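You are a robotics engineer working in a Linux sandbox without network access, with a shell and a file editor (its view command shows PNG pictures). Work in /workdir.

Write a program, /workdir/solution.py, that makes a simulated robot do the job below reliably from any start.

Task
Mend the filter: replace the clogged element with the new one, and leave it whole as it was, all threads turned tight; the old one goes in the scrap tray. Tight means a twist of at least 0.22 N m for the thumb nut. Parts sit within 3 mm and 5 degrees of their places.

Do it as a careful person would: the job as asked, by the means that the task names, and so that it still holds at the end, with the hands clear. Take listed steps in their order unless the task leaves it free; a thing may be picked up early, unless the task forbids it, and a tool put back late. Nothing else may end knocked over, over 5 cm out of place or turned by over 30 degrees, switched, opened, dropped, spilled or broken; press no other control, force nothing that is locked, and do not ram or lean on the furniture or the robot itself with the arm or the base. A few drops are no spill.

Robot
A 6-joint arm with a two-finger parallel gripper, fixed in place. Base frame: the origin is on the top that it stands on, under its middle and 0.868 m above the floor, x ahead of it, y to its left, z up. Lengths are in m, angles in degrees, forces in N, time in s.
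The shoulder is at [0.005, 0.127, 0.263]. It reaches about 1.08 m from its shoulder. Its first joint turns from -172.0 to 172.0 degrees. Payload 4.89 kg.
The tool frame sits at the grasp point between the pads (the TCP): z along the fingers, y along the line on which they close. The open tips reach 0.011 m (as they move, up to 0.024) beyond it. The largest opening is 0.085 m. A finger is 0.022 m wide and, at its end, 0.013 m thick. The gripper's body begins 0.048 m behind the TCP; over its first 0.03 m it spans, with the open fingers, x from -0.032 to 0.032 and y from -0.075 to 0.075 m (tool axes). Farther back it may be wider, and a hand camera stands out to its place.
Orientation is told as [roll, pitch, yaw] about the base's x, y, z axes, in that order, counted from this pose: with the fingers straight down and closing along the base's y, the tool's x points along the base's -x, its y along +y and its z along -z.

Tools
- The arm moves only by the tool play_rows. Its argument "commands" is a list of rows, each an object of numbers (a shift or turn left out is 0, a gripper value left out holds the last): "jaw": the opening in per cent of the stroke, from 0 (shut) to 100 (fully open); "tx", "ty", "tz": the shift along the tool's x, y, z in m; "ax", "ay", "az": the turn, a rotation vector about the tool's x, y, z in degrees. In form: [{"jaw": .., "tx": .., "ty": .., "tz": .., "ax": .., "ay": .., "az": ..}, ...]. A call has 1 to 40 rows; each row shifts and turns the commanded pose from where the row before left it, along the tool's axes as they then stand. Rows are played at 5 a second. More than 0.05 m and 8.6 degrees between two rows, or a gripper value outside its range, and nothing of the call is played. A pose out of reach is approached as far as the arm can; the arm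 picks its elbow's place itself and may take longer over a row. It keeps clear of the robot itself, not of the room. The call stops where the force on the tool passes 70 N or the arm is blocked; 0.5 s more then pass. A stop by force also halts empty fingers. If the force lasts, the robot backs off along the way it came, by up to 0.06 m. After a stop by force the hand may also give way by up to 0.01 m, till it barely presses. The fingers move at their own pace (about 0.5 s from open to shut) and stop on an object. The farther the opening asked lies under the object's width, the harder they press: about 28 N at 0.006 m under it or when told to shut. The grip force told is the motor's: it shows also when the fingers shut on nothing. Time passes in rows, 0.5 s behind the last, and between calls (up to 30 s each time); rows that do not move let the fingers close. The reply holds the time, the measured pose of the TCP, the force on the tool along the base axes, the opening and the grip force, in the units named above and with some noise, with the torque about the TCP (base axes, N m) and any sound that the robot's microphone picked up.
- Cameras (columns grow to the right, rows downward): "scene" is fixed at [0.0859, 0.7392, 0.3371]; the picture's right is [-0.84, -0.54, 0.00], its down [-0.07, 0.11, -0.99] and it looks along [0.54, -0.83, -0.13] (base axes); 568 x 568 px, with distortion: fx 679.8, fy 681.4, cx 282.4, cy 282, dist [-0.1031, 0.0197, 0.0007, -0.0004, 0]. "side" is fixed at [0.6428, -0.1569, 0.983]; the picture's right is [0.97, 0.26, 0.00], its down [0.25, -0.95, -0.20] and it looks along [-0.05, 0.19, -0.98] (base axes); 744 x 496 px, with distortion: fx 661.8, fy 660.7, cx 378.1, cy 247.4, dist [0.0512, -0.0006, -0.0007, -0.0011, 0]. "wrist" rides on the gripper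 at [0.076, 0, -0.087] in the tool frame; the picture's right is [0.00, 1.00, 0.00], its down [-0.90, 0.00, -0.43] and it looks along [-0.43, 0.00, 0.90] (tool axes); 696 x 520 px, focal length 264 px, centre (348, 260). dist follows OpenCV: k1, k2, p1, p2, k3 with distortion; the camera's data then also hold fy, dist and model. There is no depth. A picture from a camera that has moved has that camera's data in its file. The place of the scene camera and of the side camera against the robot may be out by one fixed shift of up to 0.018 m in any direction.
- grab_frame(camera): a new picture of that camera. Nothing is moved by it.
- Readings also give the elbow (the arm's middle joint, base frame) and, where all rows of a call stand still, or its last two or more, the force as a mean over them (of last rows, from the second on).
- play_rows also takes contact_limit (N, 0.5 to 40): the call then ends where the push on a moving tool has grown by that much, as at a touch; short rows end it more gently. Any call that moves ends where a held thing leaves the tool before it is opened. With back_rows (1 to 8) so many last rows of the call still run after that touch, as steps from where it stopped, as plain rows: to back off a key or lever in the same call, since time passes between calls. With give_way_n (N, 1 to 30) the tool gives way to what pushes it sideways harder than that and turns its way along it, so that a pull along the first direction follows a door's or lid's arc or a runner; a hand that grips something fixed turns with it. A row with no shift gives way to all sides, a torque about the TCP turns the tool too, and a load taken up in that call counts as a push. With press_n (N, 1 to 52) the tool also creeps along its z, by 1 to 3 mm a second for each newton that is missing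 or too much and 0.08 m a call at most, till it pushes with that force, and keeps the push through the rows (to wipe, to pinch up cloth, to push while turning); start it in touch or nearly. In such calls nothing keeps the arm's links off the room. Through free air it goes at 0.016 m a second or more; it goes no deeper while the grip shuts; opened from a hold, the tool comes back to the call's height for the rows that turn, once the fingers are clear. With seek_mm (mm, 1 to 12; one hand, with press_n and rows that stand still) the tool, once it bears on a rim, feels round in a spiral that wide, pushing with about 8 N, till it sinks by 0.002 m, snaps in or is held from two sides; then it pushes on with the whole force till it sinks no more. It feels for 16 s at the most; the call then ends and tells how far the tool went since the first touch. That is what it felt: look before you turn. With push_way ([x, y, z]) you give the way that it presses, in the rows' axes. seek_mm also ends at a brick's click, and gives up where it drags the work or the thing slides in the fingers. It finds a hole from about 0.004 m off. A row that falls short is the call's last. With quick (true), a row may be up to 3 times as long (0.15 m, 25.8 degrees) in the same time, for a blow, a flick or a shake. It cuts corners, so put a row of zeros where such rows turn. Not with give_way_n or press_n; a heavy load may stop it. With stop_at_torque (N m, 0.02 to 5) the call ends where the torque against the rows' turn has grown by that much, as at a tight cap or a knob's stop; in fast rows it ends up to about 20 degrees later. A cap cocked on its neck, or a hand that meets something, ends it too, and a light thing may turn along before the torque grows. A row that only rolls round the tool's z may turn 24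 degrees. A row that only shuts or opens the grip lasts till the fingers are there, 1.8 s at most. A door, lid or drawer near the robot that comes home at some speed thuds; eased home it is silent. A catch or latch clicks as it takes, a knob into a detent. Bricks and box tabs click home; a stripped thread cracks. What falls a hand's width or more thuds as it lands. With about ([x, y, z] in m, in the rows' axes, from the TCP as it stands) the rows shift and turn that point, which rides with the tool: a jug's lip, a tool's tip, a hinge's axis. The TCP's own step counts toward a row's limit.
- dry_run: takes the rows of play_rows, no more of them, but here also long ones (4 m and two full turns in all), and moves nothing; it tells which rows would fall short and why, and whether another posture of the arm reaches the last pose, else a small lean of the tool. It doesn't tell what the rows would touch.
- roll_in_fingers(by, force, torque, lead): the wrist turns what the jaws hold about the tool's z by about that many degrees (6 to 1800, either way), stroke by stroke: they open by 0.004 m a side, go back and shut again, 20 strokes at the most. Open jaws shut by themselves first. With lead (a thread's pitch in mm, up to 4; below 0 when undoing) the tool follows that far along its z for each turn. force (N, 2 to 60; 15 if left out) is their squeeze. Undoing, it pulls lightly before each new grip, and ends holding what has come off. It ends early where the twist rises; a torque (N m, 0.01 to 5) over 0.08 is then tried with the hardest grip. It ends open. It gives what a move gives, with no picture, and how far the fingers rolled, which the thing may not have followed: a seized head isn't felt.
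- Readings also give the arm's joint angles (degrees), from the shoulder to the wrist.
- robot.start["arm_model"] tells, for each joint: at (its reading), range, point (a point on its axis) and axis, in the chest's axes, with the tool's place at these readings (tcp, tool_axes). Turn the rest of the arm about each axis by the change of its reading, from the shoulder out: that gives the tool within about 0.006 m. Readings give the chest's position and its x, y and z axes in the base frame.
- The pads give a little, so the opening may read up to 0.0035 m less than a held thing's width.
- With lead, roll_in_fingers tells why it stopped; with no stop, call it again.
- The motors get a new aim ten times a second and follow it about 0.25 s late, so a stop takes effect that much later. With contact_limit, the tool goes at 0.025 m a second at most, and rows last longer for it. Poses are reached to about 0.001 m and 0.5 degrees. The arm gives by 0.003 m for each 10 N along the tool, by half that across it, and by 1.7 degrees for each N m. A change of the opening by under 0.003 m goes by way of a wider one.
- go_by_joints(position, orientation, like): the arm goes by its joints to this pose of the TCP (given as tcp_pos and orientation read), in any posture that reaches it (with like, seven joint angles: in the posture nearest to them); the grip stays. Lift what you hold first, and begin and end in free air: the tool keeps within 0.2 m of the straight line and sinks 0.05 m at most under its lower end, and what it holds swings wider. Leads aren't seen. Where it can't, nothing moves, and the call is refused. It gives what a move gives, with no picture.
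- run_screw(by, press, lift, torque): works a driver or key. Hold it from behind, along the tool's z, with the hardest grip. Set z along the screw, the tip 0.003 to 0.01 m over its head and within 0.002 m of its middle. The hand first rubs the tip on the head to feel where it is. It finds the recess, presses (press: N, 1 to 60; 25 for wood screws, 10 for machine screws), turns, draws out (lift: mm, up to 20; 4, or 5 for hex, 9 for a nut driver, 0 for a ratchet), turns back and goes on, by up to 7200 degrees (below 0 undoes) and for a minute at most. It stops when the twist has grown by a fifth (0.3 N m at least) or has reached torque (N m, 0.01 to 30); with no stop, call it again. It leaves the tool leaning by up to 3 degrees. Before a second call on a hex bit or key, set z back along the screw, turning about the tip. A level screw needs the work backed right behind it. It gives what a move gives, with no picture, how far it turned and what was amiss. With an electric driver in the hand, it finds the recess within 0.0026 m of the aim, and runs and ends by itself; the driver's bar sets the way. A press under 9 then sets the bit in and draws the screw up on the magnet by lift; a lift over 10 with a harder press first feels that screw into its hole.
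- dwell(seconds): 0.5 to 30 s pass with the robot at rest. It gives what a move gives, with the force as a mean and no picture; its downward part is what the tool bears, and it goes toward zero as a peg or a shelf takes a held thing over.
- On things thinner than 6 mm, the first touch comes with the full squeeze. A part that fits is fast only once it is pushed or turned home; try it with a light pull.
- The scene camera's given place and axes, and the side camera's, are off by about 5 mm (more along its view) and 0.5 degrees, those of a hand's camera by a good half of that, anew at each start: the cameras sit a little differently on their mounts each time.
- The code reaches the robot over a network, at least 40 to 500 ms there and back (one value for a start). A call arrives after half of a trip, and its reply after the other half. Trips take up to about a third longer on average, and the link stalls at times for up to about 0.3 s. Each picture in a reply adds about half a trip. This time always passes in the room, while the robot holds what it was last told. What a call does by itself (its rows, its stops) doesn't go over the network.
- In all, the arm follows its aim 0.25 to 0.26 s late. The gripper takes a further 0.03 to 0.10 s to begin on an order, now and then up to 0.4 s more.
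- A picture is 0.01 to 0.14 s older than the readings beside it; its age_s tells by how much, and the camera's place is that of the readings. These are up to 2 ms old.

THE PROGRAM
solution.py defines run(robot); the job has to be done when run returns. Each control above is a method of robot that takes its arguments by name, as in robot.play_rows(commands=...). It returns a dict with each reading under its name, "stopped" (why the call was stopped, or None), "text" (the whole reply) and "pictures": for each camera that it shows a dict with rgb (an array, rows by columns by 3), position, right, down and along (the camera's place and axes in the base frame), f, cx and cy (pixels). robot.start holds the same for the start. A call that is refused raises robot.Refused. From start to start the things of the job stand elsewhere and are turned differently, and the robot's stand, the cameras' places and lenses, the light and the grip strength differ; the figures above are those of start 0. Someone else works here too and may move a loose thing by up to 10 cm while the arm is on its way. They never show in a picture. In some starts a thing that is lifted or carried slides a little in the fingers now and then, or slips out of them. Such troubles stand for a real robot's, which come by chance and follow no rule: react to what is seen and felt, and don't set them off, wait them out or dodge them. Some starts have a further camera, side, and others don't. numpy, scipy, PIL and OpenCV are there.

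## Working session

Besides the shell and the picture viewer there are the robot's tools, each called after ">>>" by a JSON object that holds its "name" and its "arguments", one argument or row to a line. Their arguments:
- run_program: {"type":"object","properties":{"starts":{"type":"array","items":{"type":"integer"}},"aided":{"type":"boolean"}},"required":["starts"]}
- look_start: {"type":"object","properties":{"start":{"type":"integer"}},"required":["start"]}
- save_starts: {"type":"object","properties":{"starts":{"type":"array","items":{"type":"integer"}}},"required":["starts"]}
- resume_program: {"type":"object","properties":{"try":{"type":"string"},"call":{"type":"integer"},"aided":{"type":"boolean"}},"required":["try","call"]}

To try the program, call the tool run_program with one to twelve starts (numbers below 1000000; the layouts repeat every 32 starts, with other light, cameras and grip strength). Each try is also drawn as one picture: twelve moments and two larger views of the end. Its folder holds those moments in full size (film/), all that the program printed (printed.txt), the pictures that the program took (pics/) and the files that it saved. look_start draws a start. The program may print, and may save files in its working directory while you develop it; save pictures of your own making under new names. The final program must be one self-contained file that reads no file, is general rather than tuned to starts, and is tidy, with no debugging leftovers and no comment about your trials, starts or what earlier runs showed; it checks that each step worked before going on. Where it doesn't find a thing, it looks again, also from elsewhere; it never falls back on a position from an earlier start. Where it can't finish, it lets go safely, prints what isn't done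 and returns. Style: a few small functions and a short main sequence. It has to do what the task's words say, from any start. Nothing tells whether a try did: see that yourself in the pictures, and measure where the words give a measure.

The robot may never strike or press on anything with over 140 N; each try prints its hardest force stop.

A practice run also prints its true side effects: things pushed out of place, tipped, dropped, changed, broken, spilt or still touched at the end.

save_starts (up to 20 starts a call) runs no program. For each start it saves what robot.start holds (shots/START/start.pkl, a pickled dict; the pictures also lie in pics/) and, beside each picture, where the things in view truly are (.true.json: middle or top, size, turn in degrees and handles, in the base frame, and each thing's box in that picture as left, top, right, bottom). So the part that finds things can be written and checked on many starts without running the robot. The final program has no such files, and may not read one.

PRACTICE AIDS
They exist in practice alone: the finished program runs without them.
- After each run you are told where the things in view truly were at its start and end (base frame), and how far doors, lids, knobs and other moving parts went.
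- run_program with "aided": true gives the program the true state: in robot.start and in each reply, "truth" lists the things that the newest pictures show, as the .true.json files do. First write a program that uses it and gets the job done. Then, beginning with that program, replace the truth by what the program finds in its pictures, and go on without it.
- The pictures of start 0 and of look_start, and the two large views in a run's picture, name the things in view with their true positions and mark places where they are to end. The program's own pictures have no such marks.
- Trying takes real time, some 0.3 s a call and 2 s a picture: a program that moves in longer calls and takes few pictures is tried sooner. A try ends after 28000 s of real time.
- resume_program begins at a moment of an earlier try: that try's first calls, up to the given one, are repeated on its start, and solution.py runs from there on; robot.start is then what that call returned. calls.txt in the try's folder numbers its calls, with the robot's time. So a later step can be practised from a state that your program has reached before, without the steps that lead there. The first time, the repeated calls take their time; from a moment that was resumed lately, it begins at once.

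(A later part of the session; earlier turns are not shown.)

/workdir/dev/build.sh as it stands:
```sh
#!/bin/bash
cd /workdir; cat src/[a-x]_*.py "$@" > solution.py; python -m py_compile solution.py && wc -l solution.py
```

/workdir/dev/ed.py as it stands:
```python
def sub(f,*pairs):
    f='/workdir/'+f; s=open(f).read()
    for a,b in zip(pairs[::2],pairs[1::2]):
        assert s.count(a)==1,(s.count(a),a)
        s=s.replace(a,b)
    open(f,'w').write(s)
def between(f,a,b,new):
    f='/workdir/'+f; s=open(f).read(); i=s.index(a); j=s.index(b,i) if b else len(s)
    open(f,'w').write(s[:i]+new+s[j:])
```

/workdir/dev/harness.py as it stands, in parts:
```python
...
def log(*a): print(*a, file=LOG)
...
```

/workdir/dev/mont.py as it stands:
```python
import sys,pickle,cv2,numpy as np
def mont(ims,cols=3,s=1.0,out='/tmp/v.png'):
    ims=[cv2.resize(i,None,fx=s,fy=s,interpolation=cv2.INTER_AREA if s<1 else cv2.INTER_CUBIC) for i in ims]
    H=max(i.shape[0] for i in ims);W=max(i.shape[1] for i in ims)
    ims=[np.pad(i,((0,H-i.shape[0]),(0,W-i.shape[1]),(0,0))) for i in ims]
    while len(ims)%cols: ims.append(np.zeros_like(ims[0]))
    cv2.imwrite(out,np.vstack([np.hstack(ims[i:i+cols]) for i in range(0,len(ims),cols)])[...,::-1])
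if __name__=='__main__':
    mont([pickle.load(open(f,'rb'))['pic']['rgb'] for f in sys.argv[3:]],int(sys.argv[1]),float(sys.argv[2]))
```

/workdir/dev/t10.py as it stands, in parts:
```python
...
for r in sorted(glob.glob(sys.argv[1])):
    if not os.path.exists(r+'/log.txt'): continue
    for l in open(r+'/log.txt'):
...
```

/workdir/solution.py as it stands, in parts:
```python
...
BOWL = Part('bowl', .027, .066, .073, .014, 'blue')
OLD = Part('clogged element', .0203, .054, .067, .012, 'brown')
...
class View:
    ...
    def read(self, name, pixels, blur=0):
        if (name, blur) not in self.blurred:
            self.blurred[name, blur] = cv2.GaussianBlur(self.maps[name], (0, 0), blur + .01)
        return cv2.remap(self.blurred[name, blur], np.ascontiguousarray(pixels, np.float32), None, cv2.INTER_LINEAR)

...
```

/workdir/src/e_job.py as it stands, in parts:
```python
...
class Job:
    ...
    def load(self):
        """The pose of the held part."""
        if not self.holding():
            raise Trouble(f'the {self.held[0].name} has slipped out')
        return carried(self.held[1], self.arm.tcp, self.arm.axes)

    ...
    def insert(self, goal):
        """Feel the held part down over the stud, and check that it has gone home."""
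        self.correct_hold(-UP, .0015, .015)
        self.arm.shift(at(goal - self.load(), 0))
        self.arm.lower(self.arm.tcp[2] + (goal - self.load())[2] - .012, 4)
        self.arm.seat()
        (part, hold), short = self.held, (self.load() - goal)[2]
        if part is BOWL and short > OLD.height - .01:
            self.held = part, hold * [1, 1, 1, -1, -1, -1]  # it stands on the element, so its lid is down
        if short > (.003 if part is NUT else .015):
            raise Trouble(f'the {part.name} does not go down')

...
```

```bash
cd /workdir && grep -H "TROUBLE" runs/02[0-9]_*/log.txt | sed 's/runs\///; s/\/log.txt//' | awk -F: '{print $2":"$3}' | cut -c1-80 | sort | uniq -c | sort -rn; grep -l "does not go down" runs/0*/log.txt; grep -h "seek_mm" runs/02[3-8]*/log.txt | sed 's/.*j \[[^]]*\]//' | cut -c1-80 | sort | uniq -c
```

```text
     24 TROUBLE in put the held thing left the tool:
     24 TROUBLE in bring the held thing left the tool:
     12 TROUBLE in put the bowl does not go down:
     12 TROUBLE in bring the bowl does not go down:
      9 TROUBLE in pick the bowl has moved:
      9 TROUBLE in bring the bowl has moved:
      3 TROUBLE in pick the thumb nut has moved:
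      3 TROUBLE in pick something is in the way of the fingers at the new element:
      3 TROUBLE in bring the thumb nut has moved:
      3 TROUBLE in bring something is in the way of the fingers at the new element:
      2 TROUBLE in tighten the thumb nut has moved:
      2 TROUBLE in put out of reach, approached as far as the arm can:
      2 TROUBLE in pick the new element has moved:
      2 TROUBLE in bring the new element has moved:
      2 TROUBLE in bring the bowl is not to be seen:
      1 TROUBLE in unscrew it turns too hard, or the strokes slip, at about 1.11 N m:
      1 TROUBLE in tighten the thumb nut does not go down:
      1 TROUBLE in put the thumb nut does not go down:
      1 TROUBLE in put the new element does not go down:
      1 TROUBLE in put stopped in row 8: the held thing left the tool; the commanded pos
      1 TROUBLE in put stopped in row 7: the held thing left the tool; the commanded pos
      1 TROUBLE in put stopped in row 4: the force on the tool passed its limit at 76 N 
      1 TROUBLE in bring the thumb nut does not go down:
      1 TROUBLE in bring stopped in row 8: the held thing left the tool; the commanded p
      1 TROUBLE in bring stopped in row 7: the held thing left the tool; the commanded p
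      1 TROUBLE in bring out of reach, approached as far as the arm can:
      1 TROUBLE in bring it turns too hard, or the strokes slip, at about 1.11 N m:
runs/016_start64/log.txt
runs/023_start143/log.txt
runs/027_start152/log.txt
runs/027_start155/log.txt
runs/028_start156/log.txt
     15    
     56    stopped in row 8: it sank and bears again, or is held from two sides; the com
```

```bash
cd /workdir && cat > dev/t20.py <<'EOF'
import re,glob,ast,numpy as np
rows=[]
for f in sorted(glob.glob('runs/02[3-8]_*/log.txt')):
    L=[l for l in open(f) if l.startswith(' ')]
    def pos(l): return np.array(ast.literal_eval(re.search(r' t [\d.]+ (\[[^]]*\])',l).group(1)))
    def gap(l): return float(re.search(r'gap ([\d.]+)',l).group(1))
    for i,l in enumerate(L):
        if 'seek_mm' in l:
            a,b,c,d=pos(L[i-3]),pos(L[i-2]),pos(L[i-1]),pos(l)
            rows.append((f[5:17],round(gap(l),3),np.round((a-d)[:2]*1e3,1),np.round((b-d)[:2]*1e3,1),np.round((c-d)*1e3,1)))
for r in rows: print(*r)
A=np.array([r[2] for r in rows]);B=np.array([r[3] for r in rows]);C=np.array([r[4][:2] for r in rows])
print(A.std(0),B.std(0),C.std(0))
EOF
python3 dev/t20.py
```

```text
023_start134 0.04 [-3.1  2. ] [-1.5 -0.9] [-2.  -0.7 -1. ]
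023_start134 0.054 [-2.1 -0.5] [ 0.5 -0.5] [ 0.5 -0.6  2.8]
023_start134 0.033 [-0.3  1.3] [ 0.4 -1.2] [-1.8 -0.5  5. ]
023_start135 0.04 [-0.3  0.8] [-2.8 -0.3] [-0.8  0.5  6.6]
023_start135 0.056 [ 1.2 -3.5] [-0.2 -1.8] [-0.4 -0.1 15.1]
023_start135 0.034 [-2.1 -1.6] [-2.4 -0.4] [-2.6 -0.8  5.9]
023_start138 0.04 [ 0.3 -3.4] [ 0.2 -0.6] [ 2.   0.1 -0.2]
023_start138 0.056 [-1.4 -0.8] [-0.9 -4. ] [ 1.  -3.2 17.4]
023_start138 0.034 [-0.4  1.2] [-0.1 -2.2] [ 0.4 -2.9  5.2]
023_start139 0.041 [-1.5  1.8] [-2.7 -2.3] [-3.   0.8  8.4]
023_start139 0.055 [-0.8  1.7] [0.6 0.1] [-0.1  1.2 -0.5]
023_start139 0.033 [-1.  -0.4] [1. 2.] [-0.1  1.4  5.2]
023_start140 0.04 [2.2 0.5] [3.1 0.9] [ 3.1 -0.8 -0.1]
023_start140 0.054 [-3.7 -1. ] [ 0.9 -1.6] [ 0.1  0.2 -0.5]
023_start140 0.033 [-0.6  0.3] [ 0.9 -2.7] [ 0.6 -1.8  4.2]
023_start143 0.041 [-2.9  2. ] [-3.7 -0.9] [-5.4 -2.5 10.5]
023_start143 0.055 [1.7 0.7] [-2.5 -0.3] [-2.4 -1.6 16.2]
023_start143 0.033 [-0.2 -1.2] [ 1.3 -0.3] [ 2.3 -2.2  6.5]
023_start143 0.033 [-4.9 -0.3] [-0.1 -0.4] [0.  0.1 0. ]
023_start144 0.042 [ 0.9 -1.6] [-2.  -0.3] [ 0.  -1.   0.2]
023_start144 0.056 [3.1 0.7] [-1.8  0.3] [ 0.   0.2 -0.2]
023_start144 0.033 [-0.4  0.6] [ 0.8 -0.4] [-0.1  0.   0.5]
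023_start146 0.041 [-2.1  2.2] [-1.5  1.3] [-1.9  0.2 -0.7]
023_start146 0.055 [-1.2 -0.9] [-1.8  1.3] [-0.8  2.3 16.4]
023_start146 0.033 [-4.2 -1.2] [-1.9 -0.9] [-0.6  0.2  6.6]
023_start147 0.042 [-0.7 -0.4] [-1.  -0.6] [1.  1.  4.3]
023_start147 0.054 [ 2.5 -0.8] [ 2.3 -0.9] [ 2.5 -0.1 15.2]
023_start147 0.034 [ 0.  -0.9] [-0.2 -1.7] [ 0.9 -2.1  5.5]
026_start148 0.042 [ 1.  -3.2] [ 1.2 -3.1] [-0.3 -2.1  8.3]
026_start148 0.055 [0.9 0.2] [2.1 0. ] [ 0.3 -2.2 15.1]
026_start148 0.034 [ 2.5 -0.6] [0.  1.1] [ 0.  -0.1  0.5]
026_start149 0.042 [-1.9  0.3] [-0.1  1.8] [ 0.2  2.  -0.4]
026_start149 0.055 [-0.9 -0.3] [-1.5 -0.5] [ 1.1  0.7 15.9]
026_start149 0.035 [-2.4  3.1] [-1.2  1.3] [0.7 0.1 3.5]
027_start151 0.042 [0.6 1.7] [0.2 1.7] [2.2 2.4 1.2]
027_start151 0.054 [ 1.3 -1.5] [-1.5 -0.9] [-1.1 -1.8 15.3]
027_start151 0.033 [-3.4 -0.3] [-3.6 -0.6] [-3.  -0.2  5.3]
027_start152 0.041 [-2.3 -0.3] [0.2 0.8] [ 0.  -0.4  9. ]
027_start152 0.055 [0.4 0.5] [-1.3 -1.1] [-3.7  0.1 16.4]
027_start152 0.035 [0.5 2.3] [-1.9  0.4] [-0.7  0.4  4.4]
027_start154 0.042 [-1.7 -1.4] [ 2.4 -1. ] [ 2.4  0.6 12.1]
027_start154 0.055 [ 1.5 -1.7] [-1.7 -1. ] [-3.1  1.2 15.5]
027_start154 0.035 [ 1.3 -0.8] [-0.5  0.9] [-0.2 -0.1  6.1]
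027_start155 0.041 [1.6 1.7] [0.1 3. ] [ 2.1  3.4 12.6]
027_start155 0.055 [2.4 3.4] [1.9 1.4] [0.2 0.4 0.2]
027_start155 0.056 [0.  2.8] [ 0.  -0.1] [ 0.6  0.1 24.2]
027_start155 0.056 [-2.5  2.6] [1.7 0.9] [ 3.5 -0.3 24.6]
027_start155 0.056 [-2.3  2.3] [ 1.9 -0.7] [ 1.9 -1.1 24.8]
027_start155 0.056 [0.9 3.4] [1.6 2.6] [0.8 2.4 9.1]
027_start155 0.056 [-0.1  1. ] [1.1 3. ] [ 1.   2.5 24.5]
027_start155 0.055 [1.9 4.9] [2.8 2.6] [ 2.   1.1 -0.8]
027_start155 0.055 [4.7 0.5] [-0.6 -0.6] [-3.  -0.1 24.5]
027_start155 0.055 [1.3 2.1] [0.4 1.9] [-0.3  3.3 -2.7]
027_start155 0.055 [ 1.5 -0.7] [-0.1  2.4] [-2.1  0.8 24.4]
027_start157 0.04 [-1.7 -2.5] [-1.6 -2.2] [-0.3 -0.5  0. ]
027_start157 0.055 [-0.6 -1.2] [-0.3  1.5] [ 2.2  0.4 16.2]
027_start157 0.033 [-0.5  0.5] [ 1.2 -0.9] [1.4 0.4 5.7]
027_start158 0.04 [ 0.  -2.3] [ 0.3 -2.7] [ 0.7 -2.   0. ]
027_start158 0.054 [-0.6  0.1] [ 1.5 -0.4] [ 0.1 -0.4  0.3]
027_start158 0.033 [-0.4 -2. ] [ 0.1 -2.3] [ 0.  -0.1  0.3]
027_start159 0.042 [-0.8  0.1] [-1.   0.2] [-0.8 -0.6 -1.8]
027_start159 0.055 [0.2 2. ] [0.5 1.6] [-1.6  3.   1.1]
027_start159 0.033 [-1.1  1.8] [ 1.7 -0.5] [ 2.5 -1.9  6.4]
028_start155 0.04 [-0.7  2.9] [0.6 1.3] [1.8 0.4 0.1]
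028_start155 0.055 [-2.4  3.2] [-0.5  0.4] [-0.5 -0.8 15.9]
028_start155 0.034 [-2.4  3.4] [1.7 1.2] [1.1 1.1 5.9]
028_start156 0.04 [0.6 3.3] [2.1 2.1] [1.6 1.  9.9]
028_start156 0.054 [-12.1  -8.4] [-6.2 -5.3] [-7.1 -5.3  1.8]
028_start156 0.055 [0.8 0.2] [1.6 0.9] [ 3.1  0.5 23.9]
028_start156 0.054 [0.3 2.1] [1.2 0.8] [ 0.9  0.7 14.7]
028_start156 0.035 [1.8 0.3] [1.9 0.2] [ 2.1 -0.1  6. ]
[2.27510439 2.07940373] [1.70829685 1.61998895] [1.94209469 1.52996649]
```

```bash
cd /workdir && python3 - <<'EOF'
exec(open('dev/ed.py').read())
sub('src/e_job.py', """        (part, hold), short = self.held, (self.load() - goal)[2]
        if part is BOWL and short > OLD.height - .01:
            self.held = part, hold * [1, 1, 1, -1, -1, -1]  # it stands on the element, so its lid is down
""", """        (part, hold), aside, short = self.held, np.linalg.norm((self.load() - goal)[:2]), (self.load() - goal)[2]
        if part is BOWL and short > OLD.height - .01 and aside < .005:
            self.held = part, hold * [1, 1, 1, -1, -1, -1]  # it stands squarely on the element, so its lid is down
""")
EOF
dev/build.sh dev/harness.py dev/drop2.py; cat dev/drop2.py; cat dev/ev.sh; wc -l solution.py
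```

```text
958 solution.py


# ======== dev: lets parts go at a random moment of the lift or carry
_put = Job.put
_follow = Arm.follow
DROP = dict(R=None, armed=0, left=2, at=None, n=0)
def put(self, goals):
    if DROP['R'] is None:
        DROP['R'] = np.random.default_rng(int(self.arm.robot.start['pictures']['wrist']['rgb'].sum()))
        DROP['at'] = set(DROP['R'].choice(6, 2, replace=False).tolist())
    R = DROP['R']; DROP['armed'] = 0
    if DROP['n'] in DROP['at']:
        DROP['armed'] = 1 if self.on_filter(self.load()) and R.random() < .35 else 2
    DROP['n'] += 1
    return _put(self, goals)
def follow(self, poses, step=.035, **options):
    import sys
    who = sys._getframe(1).f_code.co_name
    if (DROP['armed'], who) in ((1, 'shift'), (2, 'travel')):
        DROP['armed'] = 0
        rows = list(self.rows(poses, step))[:38]; k = int(DROP['R'].integers(len(rows)))
        rows = rows[:k + 3]; rows[k]['jaw'] = min(100, (self.gap + .008) / .00085)
        self.feel('play_rows', commands=rows); self.shift(.02 * UP); self.open_to(0)
        log('DROPPED', who, k, r3(self.tcp)); raise Trouble('the held thing left the tool')
    return _follow(self, poses, step, **options)
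Job.put = put; Arm.follow = follow
#!/bin/bash
# events of a run, short
grep -v '^ ' /workdir/runs/$1/log.txt | grep -vE 'spot_filter|calibrate|TROUBLE in (bring|tighten)|BRING.*None|FIND_F' | sed -E 's/thumb nut/nut/; s/clogged element/old/; s/new element/new/; s/; the commanded.*//; s/[][(),'"'"']//g; s/-0\.0 /0 /g; s/ 0\.0 / 0 /g; s/ 0\.0 / 0 /g; s/([ -])0\./\1./g' | cut -c1-${2:-130}
958 solution.py
```

>>> {"name": "run_program", "arguments": {
  "starts": [160,161,162,163,164,165,169,173,174,177],
  "aided": true
}}

```text
start 160: the program ran to its end; ended at 826 s after 212 calls; force stops 0; side effects: none; picture: runs/029_start160/film.png
truly, at the start (base frame, m): element middle [0.543, 0.018, 0.027], turned 57.0 degrees; filter bowl middle [0.7, -0.015, 0.073], turned -180.0 degrees; thumb nut middle [0.7, -0.015, 0.116], turned -180.0 degrees; clogged element middle [0.7, -0.015, 0.067], turned -180.0 degrees; scrap tray top [0.87, -0.01, 0.004], turned -180.0 degrees; sanding block middle [0.5, -0.23, 0.015], turned -176.0 degrees; sponge middle [0.34, -0.23, 0.016]; gauge lift lever middle [0.492, -0.421, 0.148], turned to -0.0 degrees (shut 0.0, open 50.0)
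truly, at the end (base frame, m): element middle [0.7, -0.015, 0.067], turned -87.0 degrees; filter bowl middle [0.7, -0.016, 0.073], turned 179.0 degrees; thumb nut middle [0.7, -0.015, 0.116], turned 138.0 degrees; clogged element middle [0.867, -0.008, 0.031], turned -180.0 degrees; scrap tray top [0.87, -0.01, 0.004], turned 180.0 degrees; scrap tray middle [0.87, -0.01, 0.011], turned 180.0 degrees; engraved plate middle [0.885, -0.25, 0.008], turned -179.0 degrees; outfeed tray middle [0.81, -0.25, 0.007], turned 180.0 degrees; black plate middle [1.016, -0.25, 0.008], turned -179.0 degrees; chip brush middle [0.655, -0.275, 0.008], turned -90.0 degrees; black plate middle [1.09, -0.25, 0.008], turned 178.0 degrees; infeed tray middle [1.09, -0.25, 0.007], turned -180.0 degrees; top tool cabinet drawer middle [0.715, -0.041, -0.169], slid to 0.0 (shut 0.0, open 0.375); black plate middle [1.165, -0.25, 0.008], turned -179.0 degrees; sanding block middle [0.5, -0.23, 0.015], turned -176.0 degrees; engraving bit middle [0.818, -0.46, 0.032], turned -180.0 degrees
truly, parts that move: gauge lift lever turns from 0 (shut) to 50 (open) degrees: -0 at the start, -0 to -0 on the way, -0 at the end; top tool cabinet drawer slides from 0 (shut) to 375 (open) mm: 0 at the start, 0 to 0 on the way, 0 at the end; second tool cabinet drawer slides from 0 (shut) to 375 (open) mm: 0 at the start, 0 to 0 on the way, 0 at the end; gauge plunger slides from 0 (shut) to 26 (open) mm: -0 at the start, -0 to -0 on the way, -0 at the end; bench scale tare button slides from 0 (shut) to 2 (open) mm: -0 at the start, -0 to -0 on the way, -0 at the end
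Trying again: the held thing left the tool
Trying again: the held thing left the tool
The filter is mended.

start 161: the program ran to its end; ended at 895 s after 244 calls; force stops 0; side effects: none; picture: runs/029_start161/film.png
truly, at the start (base frame, m): element middle [0.455, -0.414, 0.027], turned -95.0 degrees; filter bowl middle [0.484, -0.506, 0.073], turned 135.0 degrees; thumb nut middle [0.484, -0.506, 0.116], turned 135.0 degrees; clogged element middle [0.484, -0.506, 0.067], turned 135.0 degrees; scrap tray top [0.608, -0.622, 0.004], turned 135.0 degrees
truly, at the end (base frame, m): element middle [0.484, -0.506, 0.067], turned -129.0 degrees; filter bowl middle [0.485, -0.505, 0.073], turned 139.0 degrees; thumb nut middle [0.484, -0.506, 0.116], turned 57.0 degrees; clogged element middle [0.611, -0.619, 0.031], turned 136.0 degrees; scrap tray top [0.608, -0.622, 0.004], turned 135.0 degrees; scrap tray middle [0.608, -0.622, 0.011], turned 135.0 degrees; engraved plate middle [0.449, -0.803, 0.008], turned 136.0 degrees; outfeed tray middle [0.396, -0.75, 0.007], turned 135.0 degrees; black plate middle [0.542, -0.895, 0.008], turned 135.0 degrees; top tool cabinet drawer middle [0.476, -0.535, -0.169], slid to 0.0 (shut 0.0, open 0.375); black plate middle [0.594, -0.948, 0.008], turned 133.0 degrees; infeed tray middle [0.594, -0.948, 0.007], turned 135.0 degrees; chip brush middle [0.269, -0.658, 0.008], turned -135.0 degrees; black plate middle [0.647, -1.001, 0.008], turned 136.0 degrees
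truly, parts that move: top tool cabinet drawer slides from 0 (shut) to 375 (open) mm: 0 at the start, 0 to 0 on the way, 0 at the end; second tool cabinet drawer slides from 0 (shut) to 375 (open) mm: 0 at the start, 0 to 0 on the way, 0 at the end; gauge lift lever turns from 0 (shut) to 50 (open) degrees: -0 at the start, -0 to -0 on the way, -0 at the end; gauge plunger slides from 0 (shut) to 26 (open) mm: -0 at the start, -0 to -0 on the way, -0 at the end; third tool cabinet drawer slides from 0 (shut) to 375 (open) mm: 0 at the start, 0 to 0 on the way, 0 at the end; bench scale tare button slides from 0 (shut) to 2 (open) mm: -0 at the start, -0 to -0 on the way, -0 at the end
Trying again: the held thing left the tool
Trying again: the held thing left the tool
Trying again: out of reach, approached as far as the arm can
The filter is mended.

start 162: the program ran to its end; ended at 664 s after 181 calls; force stops 0; side effects: none; picture: runs/029_start162/film.png
truly, at the start (base frame, m): element middle [0.437, 0.003, 0.027], turned -120.0 degrees; filter bowl middle [0.65, 0.035, 0.073], turned -180.0 degrees; thumb nut middle [0.65, 0.035, 0.116], turned -180.0 degrees; clogged element middle [0.65, 0.035, 0.067], turned -180.0 degrees; scrap tray top [0.82, 0.04, 0.004], turned -180.0 degrees; gauge lift lever middle [0.442, -0.371, 0.148], turned to -0.0 degrees (shut 0.0, open 50.0); sanding block middle [0.45, -0.18, 0.015], turned -176.0 degrees; gauge plunger middle [0.49, -0.39, 0.069], slid to -0.0 (shut 0.0, open 0.026); chip brush middle [0.605, -0.225, 0.008], turned -90.0 degrees; sponge middle [0.29, -0.18, 0.016]
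truly, at the end (base frame, m): element middle [0.437, 0.003, 0.027], turned -120.0 degrees; filter bowl middle [0.57, -0.06, 0.033], turned -180.0 degrees; thumb nut middle [0.537, 0.011, 0.011], turned 169.0 degrees; clogged element middle [0.814, 0.04, 0.031], turned -169.0 degrees; scrap tray top [0.82, 0.04, 0.004], turned 180.0 degrees; engraved plate middle [0.835, -0.2, 0.008], turned -179.0 degrees; outfeed tray middle [0.76, -0.2, 0.007], turned 180.0 degrees; black plate middle [0.966, -0.2, 0.008], turned -179.0 degrees; scrap tray middle [0.82, 0.04, 0.011], turned 180.0 degrees; black plate middle [1.04, -0.2, 0.008], turned 178.0 degrees; infeed tray middle [1.04, -0.2, 0.007], turned -180.0 degrees; chip brush middle [0.605, -0.225, 0.008], turned -90.0 degrees; engraving bit middle [0.768, -0.41, 0.032], turned -180.0 degrees; engraving bit middle [0.736, -0.41, 0.032], turned -180.0 degrees; black plate middle [1.115, -0.2, 0.008], turned -179.0 degrees; buffer tray middle [0.97, -0.39, 0.007], turned -180.0 degrees
truly, parts that move: gauge lift lever turns from 0 (shut) to 50 (open) degrees: -0 at the start, -0 to -0 on the way, -0 at the end; gauge plunger slides from 0 (shut) to 26 (open) mm: -0 at the start, -0 to -0 on the way, -0 at the end; top tool cabinet drawer slides from 0 (shut) to 375 (open) mm: 0 at the start, 0 to 0 on the way, 0 at the end; second tool cabinet drawer slides from 0 (shut) to 375 (open) mm: 0 at the start, 0 to 0 on the way, 0 at the end; third tool cabinet drawer slides from 0 (shut) to 375 (open) mm: 0 at the start, 0 to 0 on the way, 0 at the end
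Trying again: the new element has moved
Trying again: the new element has moved
Trying again: the new element has moved
Trying again: the new element has moved
Trying again: the new element has moved
Trying again: the new element has moved
Trying again: the new element has moved
Trying again: the new element has moved
Trying again: the new element has moved
Trying again: the new element has moved
Stopped: too many attempts. Not done: fitting the new element, fitting the bowl, fitting and tightening the nut, checking the scrap tray

start 163: the program ran to its end; ended at 987 s after 299 calls; force stops 0; side effects: none; picture: runs/029_start163/film.png
truly, at the start (base frame, m): element middle [0.468, 0.005, 0.027], turned -130.0 degrees; filter bowl middle [0.6, -0.015, 0.073], turned 180.0 degrees; thumb nut middle [0.6, -0.015, 0.116], turned 180.0 degrees; clogged element middle [0.6, -0.015, 0.067], turned 180.0 degrees; scrap tray top [0.77, -0.01, 0.004], turned 180.0 degrees
truly, at the end (base frame, m): element middle [0.6, -0.016, 0.067], turned -127.0 degrees; filter bowl middle [0.601, -0.015, 0.073], turned -180.0 degrees; thumb nut middle [0.376, -0.188, 0.017], turned -107.0 degrees; clogged element middle [0.767, -0.008, 0.031], turned 176.0 degrees; scrap tray top [0.77, -0.01, 0.004], turned 180.0 degrees; sanding block middle [0.399, -0.24, 0.015], turned 176.0 degrees; sponge middle [0.24, -0.23, 0.016]; gauge lift lever middle [0.392, -0.422, 0.148], turned to -0.0 degrees (shut 0.0, open 50.0); chip brush middle [0.555, -0.275, 0.008], turned -90.0 degrees; gauge plunger middle [0.44, -0.44, 0.069], slid to -0.0 (shut 0.0, open 0.026); bench scale tare button middle [0.165, -0.374, 0.019], slid to -0.0 (shut 0.0, open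 0.002); bench scale middle [0.22, -0.46, 0.009], turned 180.0 degrees; outfeed tray middle [0.71, -0.25, 0.007], turned 180.0 degrees; engraving bit middle [0.654, -0.46, 0.032], turned 180.0 degrees; pressboard lot tag middle [0.02, -0.276, 0.001], turned -177.0 degrees; bit block middle [0.67, -0.46, 0.012], turned 180.0 degrees
truly, parts that move: top tool cabinet drawer slides from 0 (shut) to 375 (open) mm: 0 at the start, 0 to 0 on the way, 0 at the end; second tool cabinet drawer slides from 0 (shut) to 375 (open) mm: 0 at the start, 0 to 0 on the way, 0 at the end; gauge lift lever turns from 0 (shut) to 50 (open) degrees: -0 at the start, -0 to -0 on the way, -0 at the end; gauge plunger slides from 0 (shut) to 26 (open) mm: -0 at the start, -0 to -0 on the way, -0 at the end; third tool cabinet drawer slides from 0 (shut) to 375 (open) mm: 0 at the start, 0 to 0 on the way, 0 at the end; bench scale tare button slides from 0 (shut) to 2 (open) mm: -0 at the start, -0 to -0 on the way, -0 at the end
Trying again: the held thing left the tool
Trying again: the held thing left the tool
Trying again: something is in the way of the fingers at the thumb nut
Trying again: something is in the way of the fingers at the thumb nut
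Trying again: something is in the way of the fingers at the thumb nut
Trying again: something is in the way of the fingers at the thumb nut
Trying again: something is in the way of the fingers at the thumb nut
Trying again: something is in the way of the fingers at the thumb nut
Trying again: something is in the way of the fingers at the thumb nut
Trying again: something is in the way of the fingers at the thumb nut
Trying again: something is in the way of the fingers at the thumb nut
Stopped: too many attempts. Not done: fitting and tightening the nut, checking the scrap tray

start 164: the program ran to its end; ended at 909 s after 215 calls; force stops 0; side effects: none; picture: runs/029_start164/film.png
truly, at the start (base frame, m): element middle [0.425, -0.04, 0.027], turned 136.0 degrees; filter bowl middle [0.6, -0.015, 0.073], turned 180.0 degrees; thumb nut middle [0.6, -0.015, 0.116], turned 180.0 degrees; clogged element middle [0.6, -0.015, 0.067], turned 180.0 degrees; scrap tray top [0.77, -0.01, 0.004], turned 180.0 degrees; gauge lift lever middle [0.392, -0.422, 0.148], turned to -0.0 degrees (shut 0.0, open 50.0); chip brush middle [0.555, -0.275, 0.008], turned -90.0 degrees; gauge plunger middle [0.44, -0.44, 0.069], slid to -0.0 (shut 0.0, open 0.026); sanding block middle [0.4, -0.23, 0.015], turned -176.0 degrees; outfeed tray middle [0.71, -0.25, 0.007], turned 180.0 degrees; engraving bit middle [0.654, -0.46, 0.032], turned 180.0 degrees; engraved plate middle [0.785, -0.25, 0.008], turned -179.0 degrees; engraving bit middle [0.686, -0.46, 0.032], turned 180.0 degrees; bit block middle [0.67, -0.46, 0.012], turned 180.0 degrees; engraving bit middle [0.718, -0.46, 0.032], turned 180.0 degrees; emergency stop middle [0.617, -0.601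, 0.1], slid to 0.0 (shut 0.0, open 0.008)
truly, at the end (base frame, m): element middle [0.6, -0.015, 0.067], turned 128.0 degrees; filter bowl middle [0.599, -0.015, 0.073], turned -118.0 degrees; thumb nut middle [0.6, -0.015, 0.116], turned -56.0 degrees; clogged element middle [0.768, -0.008, 0.031], turned 26.0 degrees; scrap tray top [0.77, -0.01, 0.004], turned 180.0 degrees; scrap tray middle [0.77, -0.01, 0.011], turned 180.0 degrees; engraved plate middle [0.785, -0.25, 0.008], turned -179.0 degrees; outfeed tray middle [0.71, -0.25, 0.007], turned 180.0 degrees; black plate middle [0.916, -0.25, 0.008], turned -180.0 degrees; chip brush middle [0.555, -0.275, 0.008], turned -90.0 degrees; black plate middle [0.99, -0.25, 0.008], turned 178.0 degrees; infeed tray middle [0.99, -0.25, 0.007], turned 180.0 degrees; top tool cabinet drawer middle [0.615, -0.042, -0.169], slid to 0.0 (shut 0.0, open 0.375); black plate middle [1.065, -0.25, 0.008], turned -179.0 degrees; sanding block middle [0.4, -0.23, 0.015], turned -176.0 degrees; engraving bit middle [0.718, -0.46, 0.032], turned 180.0 degrees
truly, parts that move: gauge lift lever turns from 0 (shut) to 50 (open) degrees: -0 at the start, -0 to -0 on the way, -0 at the end; gauge plunger slides from 0 (shut) to 26 (open) mm: -0 at the start, -0 to -0 on the way, -0 at the end; emergency stop slides from 0 (shut) to 8 (open) mm: 0 at the start, 0 to 0 on the way, 0 at the end; top tool cabinet drawer slides from 0 (shut) to 375 (open) mm: 0 at the start, 0 to 0 on the way, 0 at the end; bench scale tare button slides from 0 (shut) to 2 (open) mm: -0 at the start, -0 to -0 on the way, -0 at the end
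Trying again: the held thing left the tool
Trying again: the held thing left the tool
The filter is mended.

start 165: the program ran to its end; ended at 853 s after 197 calls; force stops 0; side effects: none; picture: runs/029_start165/film.png
truly, at the start (base frame, m): element middle [0.567, -0.491, 0.027], turned -49.0 degrees; filter bowl middle [0.484, -0.506, 0.073], turned 135.0 degrees; thumb nut middle [0.484, -0.506, 0.116], turned 135.0 degrees; clogged element middle [0.484, -0.506, 0.067], turned 135.0 degrees; scrap tray top [0.608, -0.622, 0.004], turned 135.0 degrees; sanding block middle [0.191, -0.516, 0.015], turned 139.0 degrees
truly, at the end (base frame, m): element middle [0.485, -0.506, 0.067], turned -95.0 degrees; filter bowl middle [0.485, -0.506, 0.073], turned 136.0 degrees; thumb nut middle [0.484, -0.506, 0.116], turned 94.0 degrees; clogged element middle [0.609, -0.618, 0.031], turned 116.0 degrees; scrap tray top [0.608, -0.622, 0.004], turned 135.0 degrees; scrap tray middle [0.608, -0.622, 0.011], turned 135.0 degrees; engraved plate middle [0.449, -0.803, 0.008], turned 136.0 degrees; outfeed tray middle [0.396, -0.75, 0.007], turned 135.0 degrees; black plate middle [0.542, -0.895, 0.008], turned 135.0 degrees; chip brush middle [0.269, -0.658, 0.008], turned -135.0 degrees; black plate middle [0.594, -0.948, 0.008], turned 133.0 degrees; infeed tray middle [0.594, -0.948, 0.007], turned 135.0 degrees; top tool cabinet drawer middle [0.476, -0.535, -0.169], slid to 0.0 (shut 0.0, open 0.375); black plate middle [0.647, -1.001, 0.008], turned 136.0 degrees; sanding block middle [0.191, -0.516, 0.015], turned 139.0 degrees; engraving bit middle [0.253, -0.904, 0.032], turned 135.0 degrees
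truly, parts that move: top tool cabinet drawer slides from 0 (shut) to 375 (open) mm: 0 at the start, 0 to 0 on the way, 0 at the end; gauge lift lever turns from 0 (shut) to 50 (open) degrees: -0 at the start, -0 to -0 on the way, -0 at the end; gauge plunger slides from 0 (shut) to 26 (open) mm: -0 at the start, -0 to -0 on the way, -0 at the end; second tool cabinet drawer slides from 0 (shut) to 375 (open) mm: 0 at the start, 0 to 0 on the way, 0 at the end
Trying again: the held thing left the tool
Trying again: the held thing left the tool
The filter is mended.

start 169: the program ran to its end; ended at 860 s after 209 calls; force stops 0; side effects: none; picture: runs/029_start169/film.png
truly, at the start (base frame, m): element middle [1.043, -0.025, 0.027], turned 21.0 degrees; filter bowl middle [0.8, 0.015, 0.073], turned 0.0 degrees; thumb nut middle [0.8, 0.015, 0.116], turned 0.0 degrees; clogged element middle [0.8, 0.015, 0.067], turned 0.0 degrees; scrap tray top [0.63, 0.01, 0.004], turned 0.0 degrees; engraved plate middle [0.615, 0.25, 0.008], turned 1.0 degrees; scrap tray middle [0.63, 0.01, 0.011], turned 0.0 degrees; black plate middle [0.484, 0.25, 0.008], turned 0.0 degrees; outfeed tray middle [0.69, 0.25, 0.007], turned 0.0 degrees
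truly, at the end (base frame, m): element middle [0.8, 0.015, 0.067], turned -29.0 degrees; filter bowl middle [0.8, 0.016, 0.073], turned 2.0 degrees; thumb nut middle [0.8, 0.015, 0.116], turned -44.0 degrees; clogged element middle [0.634, 0.011, 0.031], turned 0.0 degrees; scrap tray top [0.63, 0.01, 0.004], turned 0.0 degrees; scrap tray middle [0.63, 0.01, 0.011], turned 0.0 degrees; engraved plate middle [0.615, 0.25, 0.008], turned 1.0 degrees; outfeed tray middle [0.69, 0.25, 0.007], turned 0.0 degrees; black plate middle [0.484, 0.25, 0.008], turned 0.0 degrees; top tool cabinet drawer middle [0.785, 0.041, -0.169], slid to 0.0 (shut 0.0, open 0.375); black plate middle [0.41, 0.25, 0.008], turned -2.0 degrees; infeed tray middle [0.41, 0.25, 0.007], turned 0.0 degrees; chip brush middle [0.845, 0.275, 0.008], turned 90.0 degrees; black plate middle [0.335, 0.25, 0.008], turned 1.0 degrees
truly, parts that move: top tool cabinet drawer slides from 0 (shut) to 375 (open) mm: 0 at the start, 0 to 0 on the way, 0 at the end; second tool cabinet drawer slides from 0 (shut) to 375 (open) mm: 0 at the start, 0 to 0 on the way, 0 at the end; gauge lift lever turns from 0 (shut) to 50 (open) degrees: -0 at the start, -0 to -0 on the way, -0 at the end; gauge plunger slides from 0 (shut) to 26 (open) mm: -0 at the start, -0 to -0 on the way, -0 at the end; third tool cabinet drawer slides from 0 (shut) to 375 (open) mm: 0 at the start, 0 to 0 on the way, 0 at the end; bench scale tare button slides from 0 (shut) to 2 (open) mm: -0 at the start, -0 to -0 on the way, -0 at the end
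Trying again: the held thing left the tool
Trying again: the held thing left the tool
The filter is mended.

start 173: the program ran to its end; ended at 885 s after 216 calls; force stops 0; side effects: none; picture: runs/029_start173/film.png
truly, at the start (base frame, m): element middle [1.011, 0.025, 0.027], turned -153.0 degrees; filter bowl middle [0.8, 0.015, 0.073], turned 0.0 degrees; thumb nut middle [0.8, 0.015, 0.116], turned 0.0 degrees; clogged element middle [0.8, 0.015, 0.067], turned 0.0 degrees; scrap tray top [0.63, 0.01, 0.004], turned 0.0 degrees; scrap tray middle [0.63, 0.01, 0.011], turned 0.0 degrees; engraved plate middle [0.615, 0.25, 0.008], turned 1.0 degrees; black plate middle [0.484, 0.25, 0.008], turned 0.0 degrees; outfeed tray middle [0.69, 0.25, 0.007], turned 0.0 degrees; black plate middle [0.41, 0.25, 0.008], turned -2.0 degrees; infeed tray middle [0.41, 0.25, 0.007], turned 0.0 degrees; black plate middle [0.335, 0.25, 0.008], turned 1.0 degrees
truly, at the end (base frame, m): element middle [0.8, 0.015, 0.067], turned -160.0 degrees; filter bowl middle [0.8, 0.015, 0.073], turned 0.0 degrees; thumb nut middle [0.8, 0.015, 0.116], turned 131.0 degrees; clogged element middle [0.631, 0.011, 0.031], turned 0.0 degrees; scrap tray top [0.63, 0.01, 0.004], turned 0.0 degrees; scrap tray middle [0.63, 0.01, 0.011], turned 0.0 degrees; engraved plate middle [0.615, 0.25, 0.008], turned 1.0 degrees; outfeed tray middle [0.69, 0.25, 0.007], turned 0.0 degrees; black plate middle [0.484, 0.25, 0.008], turned 0.0 degrees; top tool cabinet drawer middle [0.785, 0.041, -0.169], slid to 0.0 (shut 0.0, open 0.375); black plate middle [0.41, 0.25, 0.008], turned -2.0 degrees; infeed tray middle [0.41, 0.25, 0.007], turned 0.0 degrees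; chip brush middle [0.845, 0.275, 0.008], turned 90.0 degrees; black plate middle [0.335, 0.25, 0.008], turned 1.0 degrees
truly, parts that move: top tool cabinet drawer slides from 0 (shut) to 375 (open) mm: 0 at the start, 0 to 0 on the way, 0 at the end; second tool cabinet drawer slides from 0 (shut) to 375 (open) mm: 0 at the start, 0 to 0 on the way, 0 at the end; gauge lift lever turns from 0 (shut) to 50 (open) degrees: -0 at the start, -0 to -0 on the way, -0 at the end; gauge plunger slides from 0 (shut) to 26 (open) mm: -0 at the start, -0 to -0 on the way, -0 at the end; bench scale tare button slides from 0 (shut) to 2 (open) mm: -0 at the start, -0 to -0 on the way, -0 at the end; third tool cabinet drawer slides from 0 (shut) to 375 (open) mm: 0 at the start, 0 to 0 on the way, 0 at the end
Trying again: the held thing left the tool
Trying again: the held thing left the tool
Trying again: stopped in row 8: the held thing left the tool; the commanded pose is now the measured one
The filter is mended.

start 174: the program ran to its end; ended at 607 s after 182 calls; force stops 0; side effects: filter bowl on the floor; picture: runs/029_start174/film.png
truly, at the start (base frame, m): element middle [0.453, -0.041, 0.027], turned 61.0 degrees; filter bowl middle [0.6, -0.015, 0.073], turned -180.0 degrees; thumb nut middle [0.6, -0.015, 0.116], turned -180.0 degrees; clogged element middle [0.6, -0.015, 0.067], turned -180.0 degrees; scrap tray top [0.77, -0.01, 0.004], turned -180.0 degrees; gauge lift lever middle [0.392, -0.421, 0.148], turned to -0.0 degrees (shut 0.0, open 50.0); gauge plunger middle [0.44, -0.44, 0.069], slid to -0.0 (shut 0.0, open 0.026); chip brush middle [0.555, -0.275, 0.008], turned -90.0 degrees; sanding block middle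 [0.4, -0.23, 0.015], turned -176.0 degrees; engraving bit middle [0.654, -0.46, 0.032], turned -180.0 degrees; outfeed tray middle [0.71, -0.25, 0.007], turned 180.0 degrees; engraving bit middle [0.686, -0.46, 0.032], turned -180.0 degrees; bit block middle [0.67, -0.46, 0.012], turned -180.0 degrees; engraving bit middle [0.718, -0.46, 0.032], turned -180.0 degrees; emergency stop middle [0.617, -0.601, 0.1], slid to 0.0 (shut 0.0, open 0.008); engraved plate middle [0.785, -0.25, 0.008], turned -179.0 degrees
truly, at the end (base frame, m): element middle [0.6, -0.014, 0.067], turned 81.0 degrees; filter bowl middle [0.697, 0.32, -0.84], turned -5.0 degrees; thumb nut middle [0.512, -0.079, 0.011], turned -178.0 degrees; clogged element middle [0.769, -0.003, 0.024], turned -91.0 degrees; scrap tray top [0.771, -0.01, 0.004], turned 180.0 degrees; scrap tray middle [0.771, -0.01, 0.011], turned 180.0 degrees; black plate middle [0.916, -0.25, 0.008], turned -179.0 degrees; black plate middle [0.99, -0.25, 0.008], turned 178.0 degrees; engraved plate middle [0.785, -0.25, 0.008], turned -179.0 degrees; infeed tray middle [0.99, -0.25, 0.007], turned -180.0 degrees; black plate middle [1.065, -0.25, 0.008], turned -179.0 degrees; outfeed tray middle [0.71, -0.25, 0.007], turned 180.0 degrees
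truly, parts that move: gauge lift lever turns from 0 (shut) to 50 (open) degrees: -0 at the start, -0 to -0 on the way, -0 at the end; gauge plunger slides from 0 (shut) to 26 (open) mm: -0 at the start, -0 to -0 on the way, -0 at the end; emergency stop slides from 0 (shut) to 8 (open) mm: 0 at the start, 0 to 0 on the way, 0 at the end; top tool cabinet drawer slides from 0 (shut) to 375 (open) mm: 0 at the start, 0 to 0 on the way, 0 at the end; second tool cabinet drawer slides from 0 (shut) to 375 (open) mm: 0 at the start, 0 to 0 on the way, 0 at the end; third tool cabinet drawer slides from 0 (shut) to 375 (open) mm: 0 at the start, 0 to 0 on the way, 0 at the end; bench scale tare button slides from 0 (shut) to 2 (open) mm: -0 at the start, -0 to -0 on the way, -0 at the end
Trying again: the held thing left the tool
Trying again: the new element has moved
Trying again: the held thing left the tool
Stopped: the bowl is not to be seen. Not done: fitting the bowl, fitting and tightening the nut, checking the scrap tray

start 177: the program ran to its end; ended at 958 s after 226 calls; force stops 0; side effects: none; picture: runs/029_start177/film.png
truly, at the start (base frame, m): element middle [0.916, 0.119, 0.027], turned 162.0 degrees; filter bowl middle [0.8, 0.015, 0.073], turned 0.0 degrees; thumb nut middle [0.8, 0.015, 0.116], turned 0.0 degrees; clogged element middle [0.8, 0.015, 0.067], turned 0.0 degrees; scrap tray top [0.63, 0.01, 0.004], turned 0.0 degrees; black plate middle [0.484, 0.25, 0.008], turned 1.0 degrees; black plate middle [0.41, 0.25, 0.008], turned -2.0 degrees; infeed tray middle [0.41, 0.25, 0.007], turned 0.0 degrees; buffer tray middle [0.48, 0.44, 0.007], turned 0.0 degrees; black plate middle [0.335, 0.25, 0.008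], turned 1.0 degrees; engraved plate middle [0.615, 0.25, 0.008], turned 1.0 degrees; engraving bit middle [0.682, 0.46, 0.032], turned 0.0 degrees; miscut plate middle [0.52, 0.572, 0.004], turned 91.0 degrees; outfeed tray middle [0.69, 0.25, 0.007], turned 0.0 degrees; engraving bit middle [0.714, 0.46, 0.032], turned 0.0 degrees; engraving bit middle [0.746, 0.46, 0.032], turned 0.0 degrees
truly, at the end (base frame, m): element middle [0.8, 0.015, 0.067], turned 169.0 degrees; filter bowl middle [0.801, 0.015, 0.073], turned -1.0 degrees; thumb nut middle [0.8, 0.015, 0.116], turned -43.0 degrees; clogged element middle [0.635, 0.014, 0.031], turned -6.0 degrees; scrap tray top [0.63, 0.01, 0.004], turned 0.0 degrees; scrap tray middle [0.63, 0.01, 0.011], turned 0.0 degrees; engraved plate middle [0.615, 0.25, 0.008], turned 1.0 degrees; outfeed tray middle [0.69, 0.25, 0.007], turned 0.0 degrees; black plate middle [0.484, 0.25, 0.008], turned 1.0 degrees; top tool cabinet drawer middle [0.785, 0.041, -0.169], slid to 0.0 (shut 0.0, open 0.375); black plate middle [0.41, 0.25, 0.008], turned -2.0 degrees; infeed tray middle [0.41, 0.25, 0.007], turned 0.0 degrees; chip brush middle [0.845, 0.275, 0.008], turned 90.0 degrees; black plate middle [0.335, 0.25, 0.008], turned 1.0 degrees
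truly, parts that move: top tool cabinet drawer slides from 0 (shut) to 375 (open) mm: 0 at the start, 0 to 0 on the way, 0 at the end; second tool cabinet drawer slides from 0 (shut) to 375 (open) mm: 0 at the start, 0 to 0 on the way, 0 at the end; gauge lift lever turns from 0 (shut) to 50 (open) degrees: -0 at the start, -0 to -0 on the way, -0 at the end; gauge plunger slides from 0 (shut) to 26 (open) mm: -0 at the start, -0 to -0 on the way, -0 at the end; third tool cabinet drawer slides from 0 (shut) to 375 (open) mm: 0 at the start, 0 to 0 on the way, 0 at the end
Trying again: the held thing left the tool
Trying again: the held thing left the tool
Trying again: the new element has moved
The filter is mended.
```

```bash
cd /workdir && dev/ev.sh 029_start162 | sed -n '1,32p'; cat dev/lib.py; echo; dev/ev.sh 029_start174 | grep -B2 -A1 "has moved"; dev/ev.sh 029_start177 | grep -B2 -A3 "has moved"
```

```text
SPOT new 14 16 .82 -.128 .02 .928 .372 0 .69 err 382.8 -131.2 -7.3 tilt 90/0 25s
SURVEY .65 .036 0 shift -.2 .1 -1.1 err -.5 1.0 .5 tilt 0/0
SPOT nut 18 20 .65 .037 .113 0 0 1.0 .87 err -.4 1.6 -3.3 tilt 0/0 11s
UNSCREW None
PUT .539 .011 .009 .001 -.004 1.0 .2 0 -14.6
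SPOT nut 36 38 .538 .012 .01 0 0 1.0 .81 err .6 1.0 -.5 tilt 0/0 23s
BRING nut bench True
SPOT bowl 40 42 .649 .034 .072 0 0 1.0 .3 err -.6 -.7 -1.2 tilt 0/0 9s
PICK bowl .1 -.1 -15.2 hold .001 0 .023 0 0 -1.0 err -.7 -1.1 .5 tilt 0/0
PUT .569 -.06 .034 .002 0 1.0 0 0 -15.0
SPOT bowl 55 57 .571 -.059 .033 0 0 1.0 .53 err 1.0 1.0 0 tilt 0/0 15s
BRING bowl bench True
SPOT old 59 61 .65 .037 .067 0 0 1.0 .59 err .5 1.7 .3 tilt 0/0 7s
PICK old .2 -.1 -15.1 hold -.001 0 .024 0 0 -1.0 err -.3 .6 .4 tilt 0/0
PUT .815 .041 .031 .004 -.003 1.0 .2 .2 .2
SPOT old 75 77 .813 .04 .031 0 0 1.0 .38 err -.8 .4 .3 tilt 0/0 12s
BRING old tray True
SPOT new 80 82 .838 -.137 .022 .92 -.328 .214 .49 err 401.1 -139.6 -5.0 tilt 78/0 14s
FIT pick new 85 -3.6 7.7 0 .16 err 397.5 -131.9 -5.0 tilt 78/0
TROUBLE in pick the new has moved
SPOT new 90 92 .836 -.146 .018 .942 -.337 0 .49 err 399.0 -148.9 -9.4 tilt 90/0 16s
FIT pick new 95 -2.1 1.6 0 .11 err 396.8 -147.3 -6.7 tilt 90/0
TROUBLE in pick the new has moved
SPOT new 100 102 .834 -.142 .017 .936 -.353 0 .54 err 397.1 -145.3 -10.4 tilt 90/0 17s
FIT pick new 105 -2.4 -1.7 0 .11 err 394.7 -147.0 -6.7 tilt 90/0
TROUBLE in pick the new has moved
SPOT new 110 112 .834 -.143 .017 .937 -.349 0 .52 err 397.3 -145.5 -10.0 tilt 90/0 8s
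FIT pick new 115 1.3 -1.8 0 .13 err 398.5 -147.3 -6.7 tilt 90/0
TROUBLE in pick the new has moved
SPOT new 120 122 .843 -.138 .021 .937 -.35 0 .5 err 406.1 -141.1 -5.7 tilt 90/0 7s
FIT pick new 125 3.1 -6.0 0 .13 err 409.2 -147.1 -6.7 tilt 90/0
TROUBLE in pick the new has moved
import sys,glob,pickle,json,time,os,numpy as np,cv2
os.chdir('/workdir'); sys.path.insert(0,'dev')
from mont import mont
for f in sorted(glob.glob('src/[a-x]_*.py')): exec(compile(open(f).read(),f,'exec'),globals())
TN={'thumb nut':NUT,'filter bowl':BOWL,'clogged element':OLD,'element':NEW}
def load(f):
    d=pickle.load(open(f,'rb')); d['T']={TN[t['name']]:t for t in d['truth'] or [] if t['name'] in TN}; return d
def draw(im,view,part,pose,col=(0,255,0),k=1,o=(0,0)):
    pose=np.atleast_2d(pose)
    rings={NUT:[(NUT.radius,.0105),(NUT.radius,-.003),(.007,-.0105)],BOWL:[(.0282,-.0213),(.0282,.0254),(.006,.033)]}.get(part,[(.0203,.027),(.0203,-.027),(.01,.027)])
    for r,h in rings:
        for p in Outline(view,pose,0,r,h).points[0][:28]: cv2.circle(im,tuple(np.round((p-o+.5)*k-.5).astype(int).tolist()),1,col,-1)
def crop(pic,view,part,pose,S=240,half=None,show=True):
    u=view.project(pose[:3]); s=max(8,int(view.focal[0]*(half or part.height*.5+part.radius*.9)/np.linalg.norm(view.eye-pose[:3])))
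    x,y=int(np.clip(u[0],0,695)),int(np.clip(u[1],0,519)); im=np.pad(pic['rgb'],((300,300),(300,300),(0,0)))[y+300-s:y+300+s,x+300-s:x+300+s]
    im=cv2.resize(im,(S,S),interpolation=cv2.INTER_CUBIC)
    if show: draw(im,view,part,pose,k=S/2/s,o=np.array([x-s,y-s]))
    return im
CAL=pickle.load(open('dev/cal.pkl','rb'))
def cview(f):
    d=load(f); p=d['pic']; r=os.path.dirname(f); ax=np.array([p[k] for k in ('right','down','along')])
    return d,View(p,CAL[r] if r in CAL and 'scene' not in f else (0,0,0))
def shot(run,n):
    run=run if run.startswith('runs') else 'runs/'+run
    k=sorted(glob.glob(run+'/f[0-9]*.json')).index(f'{run}/f{n:03d}.json'); f=sorted(glob.glob(run+'/pics/*_wrist.png'),key=lambda f:int(os.path.basename(f).split('_')[0]))[k+1]
    p=json.load(open(f[:-3]+'json')); p['rgb']=cv2.imread(f)[...,::-1].copy()
    m=json.load(open(f'{run}/f{n:03d}.json')); T={TN[t['name']]:t for t in m['truth']}
    return p,View(p,m['shift'] or (0,0,0)),T
def gray(m,k=255): return np.repeat(np.clip(m*k,0,255).astype(np.uint8)[...,None],3,2)
import re
def spots(name,pat='runs/01[1-9]_*',kind='SPOT'):
    """(run, picture numbers, logged pose) of the logged sightings that were near the truth."""
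    for r in sorted(glob.glob(pat)):
        if not os.path.exists(r+'/log.txt'): continue
        for l in open(r+'/log.txt'):
            m=re.match(kind+' '+name+r' (\[.*?\]) (\[.*?\]) ([\d.]+) err (\[.*?\]) tilt (\d+)/(\d+)',l)
            if m: yield r,eval(m[1]),np.array(eval(m[2])),float(m[3]),np.array(eval(m[4])),int(m[5]),int(m[6])

SPOT new 102 104 .453 -.039 .027 0 0 1.0 .91 err -.2 1.7 0 tilt 0/0 14s
FIT pick new 107 6.3 -12.7 0 .07 err 26.1 58.0 0 tilt 0/0
TROUBLE in pick the new has moved
SPOT new 112 114 .433 -.11 .027 0 0 1.0 .86 err -.1 .4 0 tilt 0/0 17s
SPOT new 123 125 .916 .11 .027 0 0 1.0 .63 err -2.6 -1.6 0 tilt 0/0 10s
FIT pick new 128 -11.7 -1.2 0 .06 err 9.7 -62.8 0 tilt 0/0
TROUBLE in pick the new has moved
SPOT new 133 135 .895 .172 .027 0 0 1.0 .78 err -.2 .1 0 tilt 0/0 7s
SPOT new 137 139 .895 .171 .026 0 0 1.0 .82 err -.3 -1.0 -1.1 tilt 0/0 12s
FIT pick new 142 -1.3 .1 0 .78 err -1.5 -.9 0 tilt 0/0
```

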